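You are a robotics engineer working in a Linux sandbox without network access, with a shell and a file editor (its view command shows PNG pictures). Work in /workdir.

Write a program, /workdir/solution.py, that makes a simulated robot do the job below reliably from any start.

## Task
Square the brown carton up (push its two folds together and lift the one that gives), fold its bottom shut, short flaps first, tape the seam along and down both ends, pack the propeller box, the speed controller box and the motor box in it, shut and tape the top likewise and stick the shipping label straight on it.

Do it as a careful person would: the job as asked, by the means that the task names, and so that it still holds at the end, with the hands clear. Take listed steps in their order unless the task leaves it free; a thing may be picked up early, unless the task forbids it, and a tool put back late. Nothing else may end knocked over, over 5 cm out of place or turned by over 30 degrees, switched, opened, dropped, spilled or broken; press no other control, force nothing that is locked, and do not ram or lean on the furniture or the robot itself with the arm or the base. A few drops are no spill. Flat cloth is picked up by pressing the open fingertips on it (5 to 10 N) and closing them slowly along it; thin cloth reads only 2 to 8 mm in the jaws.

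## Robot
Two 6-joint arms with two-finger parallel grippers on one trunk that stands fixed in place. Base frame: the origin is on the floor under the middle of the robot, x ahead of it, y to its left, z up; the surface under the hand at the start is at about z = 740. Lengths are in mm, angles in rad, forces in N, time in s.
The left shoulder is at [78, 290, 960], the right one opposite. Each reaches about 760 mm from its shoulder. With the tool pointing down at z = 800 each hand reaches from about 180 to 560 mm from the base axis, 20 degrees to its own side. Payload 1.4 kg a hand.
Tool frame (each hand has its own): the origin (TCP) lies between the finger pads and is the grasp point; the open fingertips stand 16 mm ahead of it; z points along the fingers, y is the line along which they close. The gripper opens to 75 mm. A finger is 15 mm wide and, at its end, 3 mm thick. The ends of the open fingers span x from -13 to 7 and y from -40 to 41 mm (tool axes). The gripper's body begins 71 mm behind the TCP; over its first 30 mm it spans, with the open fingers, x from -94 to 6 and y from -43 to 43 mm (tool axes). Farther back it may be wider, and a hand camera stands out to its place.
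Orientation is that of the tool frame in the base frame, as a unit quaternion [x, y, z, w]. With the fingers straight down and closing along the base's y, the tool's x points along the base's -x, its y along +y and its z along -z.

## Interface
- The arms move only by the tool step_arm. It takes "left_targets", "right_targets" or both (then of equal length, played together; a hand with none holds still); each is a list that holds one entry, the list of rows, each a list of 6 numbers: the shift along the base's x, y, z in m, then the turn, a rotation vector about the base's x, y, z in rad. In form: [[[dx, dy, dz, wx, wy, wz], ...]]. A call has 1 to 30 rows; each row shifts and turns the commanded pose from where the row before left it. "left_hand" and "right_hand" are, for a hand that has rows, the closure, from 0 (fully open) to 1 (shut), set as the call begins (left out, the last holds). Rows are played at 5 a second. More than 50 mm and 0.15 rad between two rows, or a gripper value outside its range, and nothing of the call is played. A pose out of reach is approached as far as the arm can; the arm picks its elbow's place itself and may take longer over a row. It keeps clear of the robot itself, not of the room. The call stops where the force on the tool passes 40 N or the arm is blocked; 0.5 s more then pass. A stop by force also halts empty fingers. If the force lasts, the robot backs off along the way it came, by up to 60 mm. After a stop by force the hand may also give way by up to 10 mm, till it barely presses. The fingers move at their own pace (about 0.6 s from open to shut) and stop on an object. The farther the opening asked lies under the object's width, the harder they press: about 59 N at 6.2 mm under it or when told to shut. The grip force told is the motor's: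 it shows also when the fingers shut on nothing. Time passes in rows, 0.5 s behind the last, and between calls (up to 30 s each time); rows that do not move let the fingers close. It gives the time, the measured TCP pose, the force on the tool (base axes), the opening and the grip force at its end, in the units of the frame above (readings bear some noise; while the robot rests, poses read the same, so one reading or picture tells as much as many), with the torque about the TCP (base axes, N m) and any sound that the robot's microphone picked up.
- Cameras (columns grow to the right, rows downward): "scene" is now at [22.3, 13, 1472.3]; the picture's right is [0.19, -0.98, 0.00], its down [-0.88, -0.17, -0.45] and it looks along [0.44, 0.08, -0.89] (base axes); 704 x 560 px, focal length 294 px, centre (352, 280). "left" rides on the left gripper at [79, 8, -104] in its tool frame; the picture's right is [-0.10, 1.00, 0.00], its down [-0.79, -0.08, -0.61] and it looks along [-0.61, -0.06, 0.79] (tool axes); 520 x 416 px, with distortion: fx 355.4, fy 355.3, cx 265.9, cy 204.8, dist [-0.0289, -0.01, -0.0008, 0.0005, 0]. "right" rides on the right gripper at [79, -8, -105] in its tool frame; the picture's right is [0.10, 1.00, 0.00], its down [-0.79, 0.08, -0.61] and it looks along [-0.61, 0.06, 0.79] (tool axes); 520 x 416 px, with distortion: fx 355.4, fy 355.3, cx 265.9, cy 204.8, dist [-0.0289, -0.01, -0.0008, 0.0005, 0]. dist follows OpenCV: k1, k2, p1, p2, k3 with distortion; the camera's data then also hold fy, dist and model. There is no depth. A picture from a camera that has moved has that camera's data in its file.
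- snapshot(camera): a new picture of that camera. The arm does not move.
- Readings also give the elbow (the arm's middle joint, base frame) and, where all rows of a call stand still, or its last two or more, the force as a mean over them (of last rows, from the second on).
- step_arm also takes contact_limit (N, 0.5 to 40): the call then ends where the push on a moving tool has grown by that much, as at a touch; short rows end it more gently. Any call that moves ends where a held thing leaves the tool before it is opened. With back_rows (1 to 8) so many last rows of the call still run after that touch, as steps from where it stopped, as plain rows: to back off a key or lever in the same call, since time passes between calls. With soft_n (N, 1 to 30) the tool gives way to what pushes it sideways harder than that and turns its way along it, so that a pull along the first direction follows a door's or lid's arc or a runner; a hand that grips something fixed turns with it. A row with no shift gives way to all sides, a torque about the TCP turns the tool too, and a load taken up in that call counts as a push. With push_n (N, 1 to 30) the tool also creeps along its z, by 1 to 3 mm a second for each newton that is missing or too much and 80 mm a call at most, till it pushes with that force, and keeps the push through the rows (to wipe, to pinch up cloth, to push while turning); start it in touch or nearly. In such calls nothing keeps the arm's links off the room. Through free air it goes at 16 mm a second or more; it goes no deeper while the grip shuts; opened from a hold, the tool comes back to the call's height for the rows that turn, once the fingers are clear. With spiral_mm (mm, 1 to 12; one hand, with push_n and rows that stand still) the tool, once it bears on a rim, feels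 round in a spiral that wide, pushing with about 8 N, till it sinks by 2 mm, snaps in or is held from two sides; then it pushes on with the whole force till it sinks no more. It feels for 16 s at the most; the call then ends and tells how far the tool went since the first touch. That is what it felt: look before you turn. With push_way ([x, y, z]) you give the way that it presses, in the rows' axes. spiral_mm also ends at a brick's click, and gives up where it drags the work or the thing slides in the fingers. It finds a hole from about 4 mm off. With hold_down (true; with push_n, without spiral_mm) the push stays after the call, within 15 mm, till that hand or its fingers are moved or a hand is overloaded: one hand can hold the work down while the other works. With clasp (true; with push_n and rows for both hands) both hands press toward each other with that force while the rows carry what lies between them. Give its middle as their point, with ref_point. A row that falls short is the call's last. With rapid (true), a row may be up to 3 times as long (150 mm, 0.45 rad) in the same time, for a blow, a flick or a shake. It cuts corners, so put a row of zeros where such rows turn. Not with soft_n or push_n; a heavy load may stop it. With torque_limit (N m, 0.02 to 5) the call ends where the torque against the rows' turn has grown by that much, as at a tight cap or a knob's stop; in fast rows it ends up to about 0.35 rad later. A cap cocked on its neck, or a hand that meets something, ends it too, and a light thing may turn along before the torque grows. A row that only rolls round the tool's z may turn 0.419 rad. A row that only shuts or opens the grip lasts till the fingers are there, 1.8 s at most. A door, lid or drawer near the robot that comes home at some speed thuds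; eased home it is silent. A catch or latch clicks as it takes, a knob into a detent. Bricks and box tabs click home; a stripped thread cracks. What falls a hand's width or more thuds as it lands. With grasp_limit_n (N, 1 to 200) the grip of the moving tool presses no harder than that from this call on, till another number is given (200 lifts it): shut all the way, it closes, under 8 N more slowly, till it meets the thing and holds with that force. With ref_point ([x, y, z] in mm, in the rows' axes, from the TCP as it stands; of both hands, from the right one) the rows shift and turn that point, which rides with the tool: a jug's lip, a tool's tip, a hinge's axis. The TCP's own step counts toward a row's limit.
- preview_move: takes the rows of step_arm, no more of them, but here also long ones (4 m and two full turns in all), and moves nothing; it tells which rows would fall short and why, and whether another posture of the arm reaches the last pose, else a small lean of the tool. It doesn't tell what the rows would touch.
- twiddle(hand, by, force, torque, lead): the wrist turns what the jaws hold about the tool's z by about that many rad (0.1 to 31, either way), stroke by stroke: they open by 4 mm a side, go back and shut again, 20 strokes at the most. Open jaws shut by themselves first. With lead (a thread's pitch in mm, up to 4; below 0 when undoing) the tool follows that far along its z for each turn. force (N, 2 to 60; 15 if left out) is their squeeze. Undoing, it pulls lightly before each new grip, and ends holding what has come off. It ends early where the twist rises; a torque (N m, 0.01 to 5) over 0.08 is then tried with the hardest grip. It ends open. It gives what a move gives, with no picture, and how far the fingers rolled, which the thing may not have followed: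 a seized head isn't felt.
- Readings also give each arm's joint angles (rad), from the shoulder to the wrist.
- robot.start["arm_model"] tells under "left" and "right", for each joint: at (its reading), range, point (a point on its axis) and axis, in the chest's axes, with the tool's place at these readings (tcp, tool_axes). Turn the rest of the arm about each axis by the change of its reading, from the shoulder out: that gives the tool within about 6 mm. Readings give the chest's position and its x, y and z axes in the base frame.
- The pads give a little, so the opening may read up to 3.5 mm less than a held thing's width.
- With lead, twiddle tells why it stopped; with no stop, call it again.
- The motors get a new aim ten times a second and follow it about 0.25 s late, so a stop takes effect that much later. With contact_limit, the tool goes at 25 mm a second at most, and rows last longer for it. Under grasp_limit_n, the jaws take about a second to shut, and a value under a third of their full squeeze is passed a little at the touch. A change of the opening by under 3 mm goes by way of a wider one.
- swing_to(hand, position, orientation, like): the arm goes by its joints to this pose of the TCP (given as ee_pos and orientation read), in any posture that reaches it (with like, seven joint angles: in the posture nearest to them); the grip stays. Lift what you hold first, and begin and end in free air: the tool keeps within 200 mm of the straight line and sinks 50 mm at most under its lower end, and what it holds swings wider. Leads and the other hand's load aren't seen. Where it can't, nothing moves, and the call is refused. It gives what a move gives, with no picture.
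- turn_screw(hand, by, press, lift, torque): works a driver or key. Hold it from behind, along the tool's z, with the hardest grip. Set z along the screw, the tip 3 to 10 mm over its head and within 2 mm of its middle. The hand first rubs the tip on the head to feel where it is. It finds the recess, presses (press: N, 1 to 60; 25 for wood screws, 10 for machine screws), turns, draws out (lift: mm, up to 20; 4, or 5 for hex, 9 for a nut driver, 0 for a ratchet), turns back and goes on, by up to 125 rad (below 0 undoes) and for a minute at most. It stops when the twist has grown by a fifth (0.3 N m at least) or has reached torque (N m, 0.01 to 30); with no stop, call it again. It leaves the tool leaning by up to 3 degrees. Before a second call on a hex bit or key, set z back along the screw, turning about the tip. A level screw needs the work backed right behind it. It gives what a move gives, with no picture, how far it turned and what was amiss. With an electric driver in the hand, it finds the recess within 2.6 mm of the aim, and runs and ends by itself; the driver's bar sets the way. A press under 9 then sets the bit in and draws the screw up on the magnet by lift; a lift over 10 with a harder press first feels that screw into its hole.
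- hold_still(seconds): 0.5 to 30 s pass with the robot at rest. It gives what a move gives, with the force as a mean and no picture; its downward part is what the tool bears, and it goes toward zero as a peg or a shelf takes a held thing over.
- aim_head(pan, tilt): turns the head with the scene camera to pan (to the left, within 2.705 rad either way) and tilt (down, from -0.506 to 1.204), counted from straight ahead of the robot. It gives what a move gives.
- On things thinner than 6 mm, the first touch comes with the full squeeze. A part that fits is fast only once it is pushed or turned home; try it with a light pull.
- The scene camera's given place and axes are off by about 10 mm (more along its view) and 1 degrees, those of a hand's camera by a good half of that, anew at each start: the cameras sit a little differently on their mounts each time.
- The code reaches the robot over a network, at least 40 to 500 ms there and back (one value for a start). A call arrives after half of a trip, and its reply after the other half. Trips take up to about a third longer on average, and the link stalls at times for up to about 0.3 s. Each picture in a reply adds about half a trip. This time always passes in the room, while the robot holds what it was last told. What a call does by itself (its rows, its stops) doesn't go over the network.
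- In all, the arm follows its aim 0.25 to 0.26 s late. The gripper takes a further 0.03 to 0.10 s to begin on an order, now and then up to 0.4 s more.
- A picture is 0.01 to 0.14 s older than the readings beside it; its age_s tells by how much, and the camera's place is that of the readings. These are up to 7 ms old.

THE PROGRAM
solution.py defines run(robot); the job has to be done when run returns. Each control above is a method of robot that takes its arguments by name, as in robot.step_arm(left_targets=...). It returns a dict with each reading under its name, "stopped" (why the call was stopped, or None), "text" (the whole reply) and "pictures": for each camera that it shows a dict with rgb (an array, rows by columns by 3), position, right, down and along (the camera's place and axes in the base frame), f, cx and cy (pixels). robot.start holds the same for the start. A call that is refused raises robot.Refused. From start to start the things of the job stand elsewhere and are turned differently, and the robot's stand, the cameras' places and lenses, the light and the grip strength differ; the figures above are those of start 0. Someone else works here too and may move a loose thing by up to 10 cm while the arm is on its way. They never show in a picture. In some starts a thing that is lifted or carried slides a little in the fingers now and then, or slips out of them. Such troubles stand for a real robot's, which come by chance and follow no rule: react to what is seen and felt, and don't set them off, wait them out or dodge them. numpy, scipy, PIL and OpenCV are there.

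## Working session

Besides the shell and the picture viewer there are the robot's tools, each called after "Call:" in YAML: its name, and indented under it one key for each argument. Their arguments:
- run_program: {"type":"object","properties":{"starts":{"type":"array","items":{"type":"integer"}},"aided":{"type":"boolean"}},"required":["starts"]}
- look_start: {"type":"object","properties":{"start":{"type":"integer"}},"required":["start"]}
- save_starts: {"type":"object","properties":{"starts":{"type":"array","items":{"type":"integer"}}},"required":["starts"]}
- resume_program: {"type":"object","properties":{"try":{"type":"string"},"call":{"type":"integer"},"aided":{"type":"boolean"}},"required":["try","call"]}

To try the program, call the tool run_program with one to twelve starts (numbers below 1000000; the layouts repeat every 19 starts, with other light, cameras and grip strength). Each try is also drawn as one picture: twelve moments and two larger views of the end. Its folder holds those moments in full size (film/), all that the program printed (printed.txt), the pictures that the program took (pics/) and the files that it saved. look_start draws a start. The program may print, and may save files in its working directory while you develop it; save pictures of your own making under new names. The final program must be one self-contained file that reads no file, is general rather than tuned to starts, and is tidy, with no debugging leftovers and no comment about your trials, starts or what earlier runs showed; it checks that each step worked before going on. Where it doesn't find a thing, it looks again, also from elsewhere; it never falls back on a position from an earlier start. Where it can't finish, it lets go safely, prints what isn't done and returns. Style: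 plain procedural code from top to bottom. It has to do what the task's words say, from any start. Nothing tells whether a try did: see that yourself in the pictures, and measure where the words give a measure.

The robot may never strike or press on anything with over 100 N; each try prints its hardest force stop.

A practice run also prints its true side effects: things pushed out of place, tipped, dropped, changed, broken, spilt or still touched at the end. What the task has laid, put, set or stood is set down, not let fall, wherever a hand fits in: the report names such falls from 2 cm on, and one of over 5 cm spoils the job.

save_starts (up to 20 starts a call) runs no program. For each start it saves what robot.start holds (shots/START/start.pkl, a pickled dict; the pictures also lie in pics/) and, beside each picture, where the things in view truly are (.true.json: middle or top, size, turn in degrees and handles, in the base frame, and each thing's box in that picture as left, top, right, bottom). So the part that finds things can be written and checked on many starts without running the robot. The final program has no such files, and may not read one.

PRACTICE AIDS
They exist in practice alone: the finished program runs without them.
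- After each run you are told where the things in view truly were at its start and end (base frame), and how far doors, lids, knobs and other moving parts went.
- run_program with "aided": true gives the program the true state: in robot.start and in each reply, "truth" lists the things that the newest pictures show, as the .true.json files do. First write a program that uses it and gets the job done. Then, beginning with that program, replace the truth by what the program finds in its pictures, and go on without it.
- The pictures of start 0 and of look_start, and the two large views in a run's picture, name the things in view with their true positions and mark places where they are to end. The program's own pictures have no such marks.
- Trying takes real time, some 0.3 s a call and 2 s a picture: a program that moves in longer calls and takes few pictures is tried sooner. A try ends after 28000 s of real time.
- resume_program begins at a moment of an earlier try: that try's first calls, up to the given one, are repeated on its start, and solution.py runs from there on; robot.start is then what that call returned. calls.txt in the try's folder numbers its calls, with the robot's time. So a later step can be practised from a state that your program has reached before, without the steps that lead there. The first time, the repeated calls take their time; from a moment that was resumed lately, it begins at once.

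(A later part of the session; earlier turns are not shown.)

View /tmp/a.png

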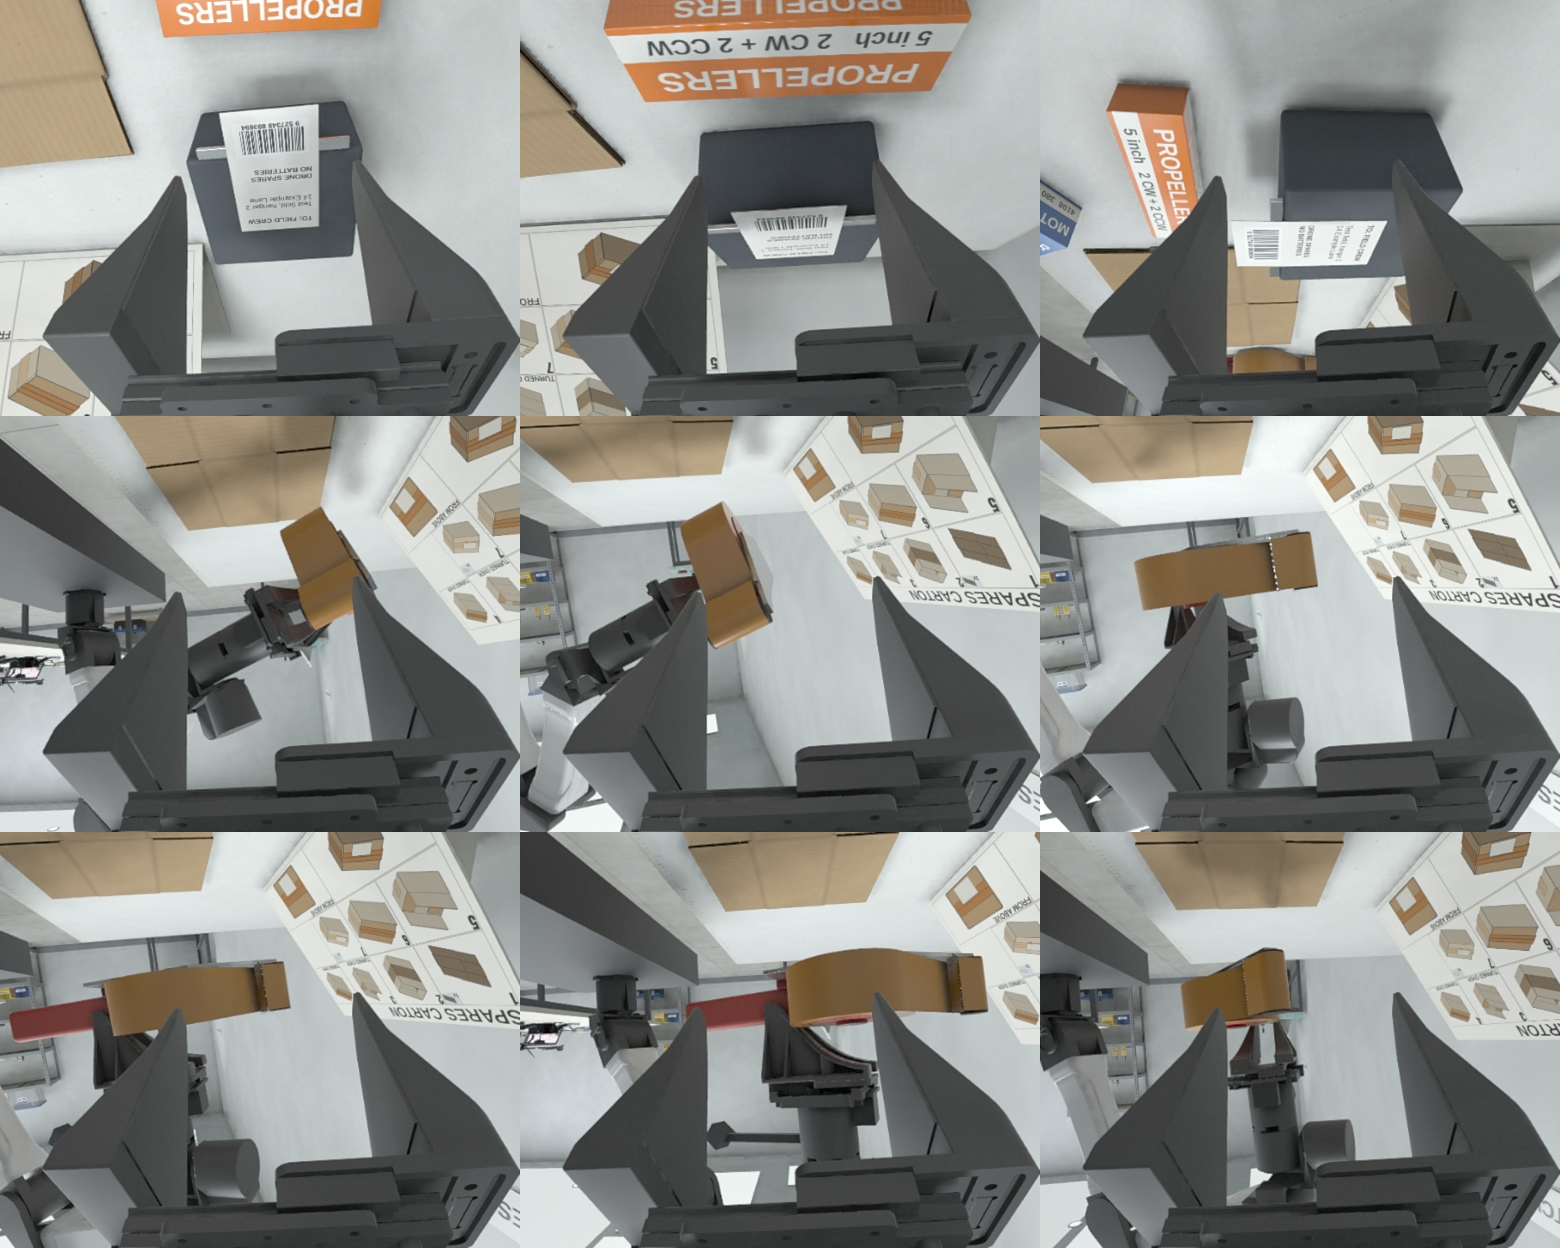

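```bash
cd /workdir; ls dev; wc -l dev/*.py
```

```text
cal1.py
cal2.py
cal3.py
crop.py
devcal.py
dry.py
e1.py
e10.py
e11.py
e12.py
e13.py
e14.py
e15.py
e16.py
e17.py
e18.py
e19.py
e2.py
e20.py
e21.py
e22.py
e3.py
e4.py
e5.py
e6.py
e7.py
e8.py
e9.py
edge.py
kin.py
last.sh
lib0.py
lib1.py
lib2.py
maps.py
mk.sh
mont.py
shape.py
sph.py
viz.py
zoom.py
   23 dev/cal1.py
   48 dev/cal2.py
    7 dev/cal3.py
   18 dev/crop.py
    1 dev/devcal.py
   59 dev/dry.py
   34 dev/e1.py
   14 dev/e10.py
   32 dev/e11.py
    9 dev/e12.py
   15 dev/e13.py
   14 dev/e14.py
    5 dev/e15.py
   11 dev/e16.py
   14 dev/e17.py
    5 dev/e18.py
   13 dev/e19.py
   24 dev/e2.py
   18 dev/e20.py
   29 dev/e21.py
    4 dev/e22.py
   20 dev/e3.py
   21 dev/e4.py
   37 dev/e5.py
   21 dev/e6.py
    7 dev/e7.py
   16 dev/e8.py
   12 dev/e9.py
   57 dev/edge.py
   37 dev/kin.py
   28 dev/lib0.py
   90 dev/lib1.py
  299 dev/lib2.py
   24 dev/maps.py
   15 dev/mont.py
   58 dev/shape.py
   12 dev/sph.py
   32 dev/viz.py
    8 dev/zoom.py
 1191 total
```

```bash
cd /workdir; cat dev/kin.py dev/devcal.py dev/shape.py dev/sph.py; cat dev/mk.sh
```

```text
import numpy as np
from scipy.spatial.transform import Rotation as Rot
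DEG=np.pi/180
def Rx(a): c,s=np.cos(a),np.sin(a); return np.array([[1,0,0],[0,c,-s],[0,s,c]])
def Ry(a): c,s=np.cos(a),np.sin(a); return np.array([[c,0,s],[0,1,0],[-s,0,c]])
def Rz(a): c,s=np.cos(a),np.sin(a); return np.array([[c,-s,0],[s,c,0],[0,0,1]])
DOWN=np.diag([-1.,1.,-1.])
SIDE={'left':-1,'right':1}
UPPER,FORE,BEND,WRIST=264.0,252.2,0.2402,74.0
TOOL=np.array([44.0,0,166.3])
LO=np.array([-2.58309,-1.53589,0.03491,-1.53589,0.03491,-2.05949])
HI=np.array([3.01942,2.05949,3.05433,1.53589,3.10669,2.05949])
def chain(h,q):
    s=SIDE[h]; Y=Rz(s*q[0]); b=np.array([60.,-300.*s,960.])
    d=lambda a: Y@np.array([np.sin(a),0,np.cos(a)])
    p2=b+20*Y[:,0]; p3=p2+UPPER*d(q[1]); p4=p3+FORE*d(q[1]+q[2]-BEND)
    R4=Y@Ry(q[1]+q[2]+q[3]); p5=p4+WRIST*R4[:,2]
    R=R4@Rx(s*(q[4]-np.pi/2))@Rz(s*q[5])
    pts=np.array([b,p2,p3,p4,p5,p5]); ax=np.array([[0,0,s],Y[:,1],Y[:,1],Y[:,1],s*R4[:,0],s*R[:,2]])
    return p5+R@TOOL,R,pts,ax
def fk(h,q): return chain(h,q)[:2]
def jac(h,q):
    p,R,pts,ax=chain(h,q)
    return np.vstack([np.cross(ax,p-pts).T/1000,ax.T])
def ik(h,p,R):
    s=SIDE[h]; w=np.asarray(p,float)-R@TOOL-np.array([60.,-300.*s,960.])
    psi=np.arctan2(w[1],w[0]); M=Rz(-psi)@R
    a=np.arcsin(np.clip(-M[1,2],-1,1)); th=np.arctan2(M[0,2],M[2,2]); b=np.arctan2(M[1,0],M[1,1])
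    th=(th+0.6)%(2*np.pi)-0.6
    r=np.hypot(w[0],w[1])-20-WRIST*np.sin(th); z=w[2]-WRIST*np.cos(th)
    D=np.hypot(r,z); c=(D*D-UPPER**2-FORE**2)/(2*UPPER*FORE)
    e=np.arccos(np.clip(c,-1,1))
    q2=np.arctan2(r,z)-np.arctan2(FORE*np.sin(e),UPPER+FORE*np.cos(e))
    q=np.array([s*psi,q2,e+BEND,th-q2-e-BEND,s*a+np.pi/2,s*b])
    margin=min(np.min(q-LO),np.min(HI-q),(UPPER+FORE-D)/100)
    return q,margin
def q6(q7): return np.array([q7[i] for i in (0,1,3,4,5,6)],float)
DEVCAL={0: {'left': {'off': [0.0031301217535547646, 0.004310535226192718, 0.022281351815386603, -0.031230361303862548, 0.007532997465886868, 0.018996985044529624], 'cam': [7.30340954563962, -1.1084560911333161, -7.3703123925395, -0.003426316168836491, -0.0084506594031513, -0.002255423153250944], 'flex': [8.936525683781021e-24, -7.697352328204326e-05, -0.00034430721345085424, 0.003355788058266175, 0.01943390834617307, -9.595805172855758e-22], 'lash': [0.0, 0.0, 0.0, 0.0, 0.0, 0.0], 'dq': [0.0, 0.0, 0.0, 0.0, 0.0, 0.0], 'base': [-4.2797572900420935, 1.1774437560294293, -0.5256212215780194, 0.0005567420859046704, -0.025076954330748552, -0.0013905906673915033], 'gain': [0.0, 0.0, 0.0, 0.0, 0.0, 0.0], 'f': [0.0, 0.0, 0.0], 'play': [0.0018753254548038083, 8.110924908163194e-23, -6.796590995728954e-23, 0.0025045049297516718, 0.00040956204012733644, 0.0028061629324725727], 'len': [0.0, 0.0, 0.0, 0.0, 0.0], 'bias': [0.0]}, 'right': {'off': [0.001218048678020007, -0.00837854604742178, -0.0005917549999191453, 0.02783599020898691, -0.009191625100701595, 0.01339289974078394], 'cam': [1.3294282220320621, -4.788289968175511, 2.8831217068409942, -0.0033971565288559193, -0.0047131963307334495, 0.004928609148081272], 'flex': [-1.1196902923443208e-22, 0.0012784606076623808, 0.0005547617814740362, 0.0109946900282541, 0.018079920336022317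, 1.3856051117466944e-21], 'lash': [0.0, 0.0, 0.0, 0.0, 0.0, 0.0], 'dq': [0.0, 0.0, 0.0, 0.0, 0.0, 0.0], 'base': [7.727237815206461, -1.4945549351601977, -2.213874176417531, -0.0026436014711146995, -0.006527011902879092, 0.0005410343861986017], 'gain': [0.0, 0.0, 0.0, 0.0, 0.0, 0.0], 'f': [0.0, 0.0, 0.0], 'play': [0.0007316164435205835, 0.0031047337999618105, 7.174038741036621e-23, -0.00035029657250500314, -0.002059391583206278, -0.0008156400960627048], 'len': [0.0, 0.0, 0.0, 0.0, 0.0], 'bias': [0.0]}, 'scene': [-5.928382837646372, -13.637674146088804, -17.9171139300671, -0.01146135938531052, 0.007625518070416527, 0.009183744342789473]}, 1: {'left': {'off': [0.0010444256426967139, 0.02701054489654918, 0.0065233736099804636, 0.05093562451347762, 0.03463604944537225, -0.004628770727641859], 'cam': [0.09876180189633399, 4.574764003288696, 4.619336805481854, -0.002173444948421412, -0.007152052625635376, -0.0015456609169444352], 'flex': [-1.7240277348026444e-22, -0.002004364001852803, 0.00036973632888771303, -0.014107292818505363, 0.004700542834882329, 2.0424398270121937e-21], 'lash': [0.0, 0.0, 0.0, 0.0, 0.0, 0.0], 'dq': [0.0, 0.0, 0.0, 0.0, 0.0, 0.0], 'base': [5.342065291259143, -1.4529353202566655, 1.2157937689019034, 0.008981348268445847, -0.00832244244875635, -0.00046380251792305294], 'gain': [0.0, 0.0, 0.0, 0.0, 0.0, 0.0], 'f': [0.0, 0.0, 0.0], 'play': [0.0026481624826901647, -5.80964605610983e-23, 3.061676341232734e-22, 2.88247948216622e-05, 0.002336333123803158, 0.0010884106501935836], 'len': [0.0, 0.0, 0.0, 0.0, 0.0], 'bias': [0.0]}, 'right': {'off': [-0.005529051521819167, 0.01011037561905362, 0.0012297899812696962, 0.0029403563268660935, -0.016316186026597426, 0.04836343853837898], 'cam': [4.616708937383224, -0.1962848110397492, -4.447554843206935, 0.011892428034822463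, 0.00791976597249142, 0.007585906290912967], 'flex': [-1.0873128170567707e-22, 0.00031900482387845175, -0.00011185890050564074, 0.007357204842113822, 0.008663696441333751, -6.2699047360957815e-22], 'lash': [0.0, 0.0, 0.0, 0.0, 0.0, 0.0], 'dq': [0.0, 0.0, 0.0, 0.0, 0.0, 0.0], 'base': [-0.8725583531019936, -3.236785847188457, 0.5366870375115488, 0.002218805828918553, -0.013566277322888488, -0.002457112780153606], 'gain': [0.0, 0.0, 0.0, 0.0, 0.0, 0.0], 'f': [0.0, 0.0, 0.0], 'play': [0.0022302316639773723, -1.5679135252053435e-22, -1.071407706604083e-22, 0.00035964898070708353, 0.0009524382482631967, 0.00045873458904065255], 'len': [0.0, 0.0, 0.0, 0.0, 0.0], 'bias': [0.0]}, 'scene': [-1.8681002954360604, 5.0974372064439875, -9.494276880884168, -0.002635716030920273, -0.0035311450654645273, 0.013624642034631429]}}
def box8(x,y,z): return np.array([[a,b,c] for a in x for b in y for c in z],float)
def tube(a,b,r,n=8):
    a,b=np.array(a,float),np.array(b,float); d=(b-a)/np.linalg.norm(b-a); u=np.cross(d,[.1,.2,1] if abs(d[2])<.9 else [1,0,0]); u/=np.linalg.norm(u)
    t=np.arange(n)*2*np.pi/n; c=r*(np.cos(t)[:,None]*u+np.sin(t)[:,None]*np.cross(d,u)); return np.vstack([a+c,b+c])
def hand_parts(h,w):
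    """convex parts of the hand in the tool frame"""
    P={}; cy=-8*SIDE[h]
    for s in (1,-1):
        o=w/2
        P['tip%+d'%s]=np.vstack([box8((-8,7),(s*o,s*(o+3)),(16,)),box8((-20,7),(s*o,s*(o+10)),(-15,))])
        P['fin%+d'%s]=np.vstack([box8((-20,7),(s*o,s*(o+10)),(-15,)),box8((-55,7),(s*o,s*(o+25)),(-50,))])
        P['root%+d'%s]=np.vstack([box8((-55,7),(s*o,s*(o+25)),(-50,)),box8((-94,7),(s*o,s*(o+25)),(-66,))])
    P['rail']=box8((-94,6),(-43,43),(-66,-95))
    P['motor']=tube((-44,0,-95),(-44,0,-195),30)
    P['cam']=np.array([79,cy,-104])+box8((-11,11),(-11,11),(-24,0))@Ry(-37.5*DEG).T
    P['stalk']=tube((-15,cy,-126),(75,cy,-126),6,4)
    return P
def arm_parts(h,q,w):
    p,R,pts,ax=chain(h,q); P={k:p+v@R.T for k,v in hand_parts(h,w).items()}; a=-ax[4]*SIDE[h]
    P['wrist']=tube(pts[4]+30*a,pts[4]+85*a,33); P['j4']=tube(pts[3]-35*ax[3],pts[3]+35*ax[3],33)
    P['fore']=tube(pts[2],pts[3],32); P['upper']=tube(pts[1],pts[2],42)
    return P
def cloud(V,gap=9):
    n=len(V); out=[V]
    if n==16 and np.allclose(V[8:]-V[:8],V[8]-V[0]): E=[(i,i+8) for i in range(8)]+[(i,j) for k in (0,8) for i in range(k,k+8) for j in range(k,i) if (i-j)in(1,4,7)]
    else: E=[(i,j) for i in range(n) for j in range(i)]
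    for i,j in E:
        m=int(np.linalg.norm(V[i]-V[j])/gap)
        if m: out.append(V[i]+(V[j]-V[i])*((np.arange(m)+1)/(m+1))[:,None])
    return np.unique(np.vstack(out).round(0),axis=0)
_hc={}
def arm_clouds(h,q,w):
    key=(h,int(w))
    if key not in _hc: _hc[key]={k:cloud(v) for k,v in hand_parts(*key).items()}
    p,R=fk(h,q); C={k:p+v@R.T for k,v in _hc[key].items()}
    for k,v in arm_parts(h,q,w).items():
        if k not in C: C[k]=cloud(v,18)
    return C
def sdf(P,slab):
    o=slab[0]; A=np.array([slab[4]-o,slab[2]-o,slab[1]-o]); L=np.linalg.norm(A,axis=1); d=np.abs((P-o)@(A/L[:,None]).T-L/2)-L/2
    return np.linalg.norm(np.maximum(d,0),axis=1)+np.minimum(d.max(1),0)
CUBE=np.array([[x,y,z] for x in (0,1) for y in (0,1) for z in (0,1)],float)
def slab(o,a,b,c): return np.array(o,float)+CUBE@np.array([a,b,c],float)
def block(c,size,yaw): return np.array(c,float)+((CUBE-.5)*size)@Rz(yaw*DEG).T
WALLS=('front','right','back','left'); CARD=3.6; FLAP=71.6
PARTS=[w+' wall' for w in WALLS]+[w+' '+e+' flap' for e in ('bottom','top') for w in WALLS]
def carton(p,R,wall=90,flaps=np.zeros(8)):
    """slabs; p is the middle of the tube, R's columns: left->right, bottom->top, front->back"""
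    e=140*np.array([np.cos(wall*DEG),0,np.sin(wall*DEG)]); A=np.array([-105.,0,0])-e/2; B=A+[210,0,0]; Y=np.array([0,1.,0]); out=[]; fl=[]
    for k,(a,b) in enumerate(((A,B),(B,B+e),(B+e,A+e),(A+e,A))):
        d=(b-a)/np.linalg.norm(b-a); n=np.cross(Y,d); H=44 if k%2 else 48
        out.append(slab(a-H*Y,b-a,2*H*Y,CARD*n))
        for j,s in enumerate((-1,1)):
            t=flaps[4*j+k]*DEG; u=s*Y*np.cos(t)-n*np.sin(t); w=n*np.cos(t)+s*Y*np.sin(t)
            fl.append(slab(a+3*d+s*H*Y+CARD/2*(n-w),b-a-6*d,u*FLAP,CARD*w))
    return np.array(out+fl[0::2]+fl[1::2])@R.T+p
def gun_parts():
    return {'roll':tube((39,9,-24),(39,9,24),55,16),'roller':tube((143,-50,-25),(143,-50,25),12),'handle':box8((-152,-23),(-27,-6),(-16,16)),'plate':box8((-30,145),(-45,5),(-29,-26))}
def hand_spheres(h,w):
    o=w/2; S=[]
    for s in (1,-1): S+=[(-.5,s*(o+2),10,8),(-5,s*(o+4),-8,12),(-10,s*(o+7),-28,18),(-18,s*(o+12),-50,24),(-65,s*(o+12),-62,22),(-18,s*21,-80,27),(-70,s*21,-80,27)]
    S+=[(-44,0,z,32) for z in (-110,-140,-170)]+[(x,-8*SIDE[h],-126,8) for x in (0,20,40,60)]+[(86,-8*SIDE[h],-113,20)]
    return np.array(S,float)
GUN_SPHERES=np.array([(39+30*np.cos(a),9+30*np.sin(a),0,33) for a in np.arange(6)*np.pi/3]+[(143,-50,w,15) for w in (-14,14)]+[(110,-30,w,20) for w in (-10,10)]+[(u,-16.5,0,18) for u in range(-140,-20,25)],float)
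def arm_spheres(h,q,w):
    p,R,pts,ax=chain(h,q); H=hand_spheres(h,w); a=-ax[4]*SIDE[h]
    d=(pts[3]-pts[2])/FORE; knee=pts[2]+60*(d*np.sin(BEND)+np.cross(d,ax[2])*np.cos(BEND))
    line=lambda a,b,n,r: np.c_[np.linspace(a,b,n),np.full(n,r)]
    return np.vstack([np.c_[p+H[:,:3]@R.T,H[:,3]],line(pts[4],pts[4]+65*a,3,36),line(pts[3]-15*ax[3],pts[3]+15*ax[3],2,38),line(pts[3],knee,8,40),line(knee-22*ax[2],knee+22*ax[2],2,32),line(pts[2]-25*ax[2],pts[2]+25*ax[2],2,42),line(pts[2],pts[1],7,42)])
def gap(A,B): return (np.linalg.norm(A[:,None,:3]-B[None,:,:3],axis=2)-A[:,None,3]-B[None,:,3]).min()
#!/bin/bash
# mk.sh exp.py [run n]
cd /workdir; cat dev/kin.py dev/devcal.py dev/shape.py dev/lib2.py $1 > solution.py; python3 dev/dry.py $2 $3; date
```

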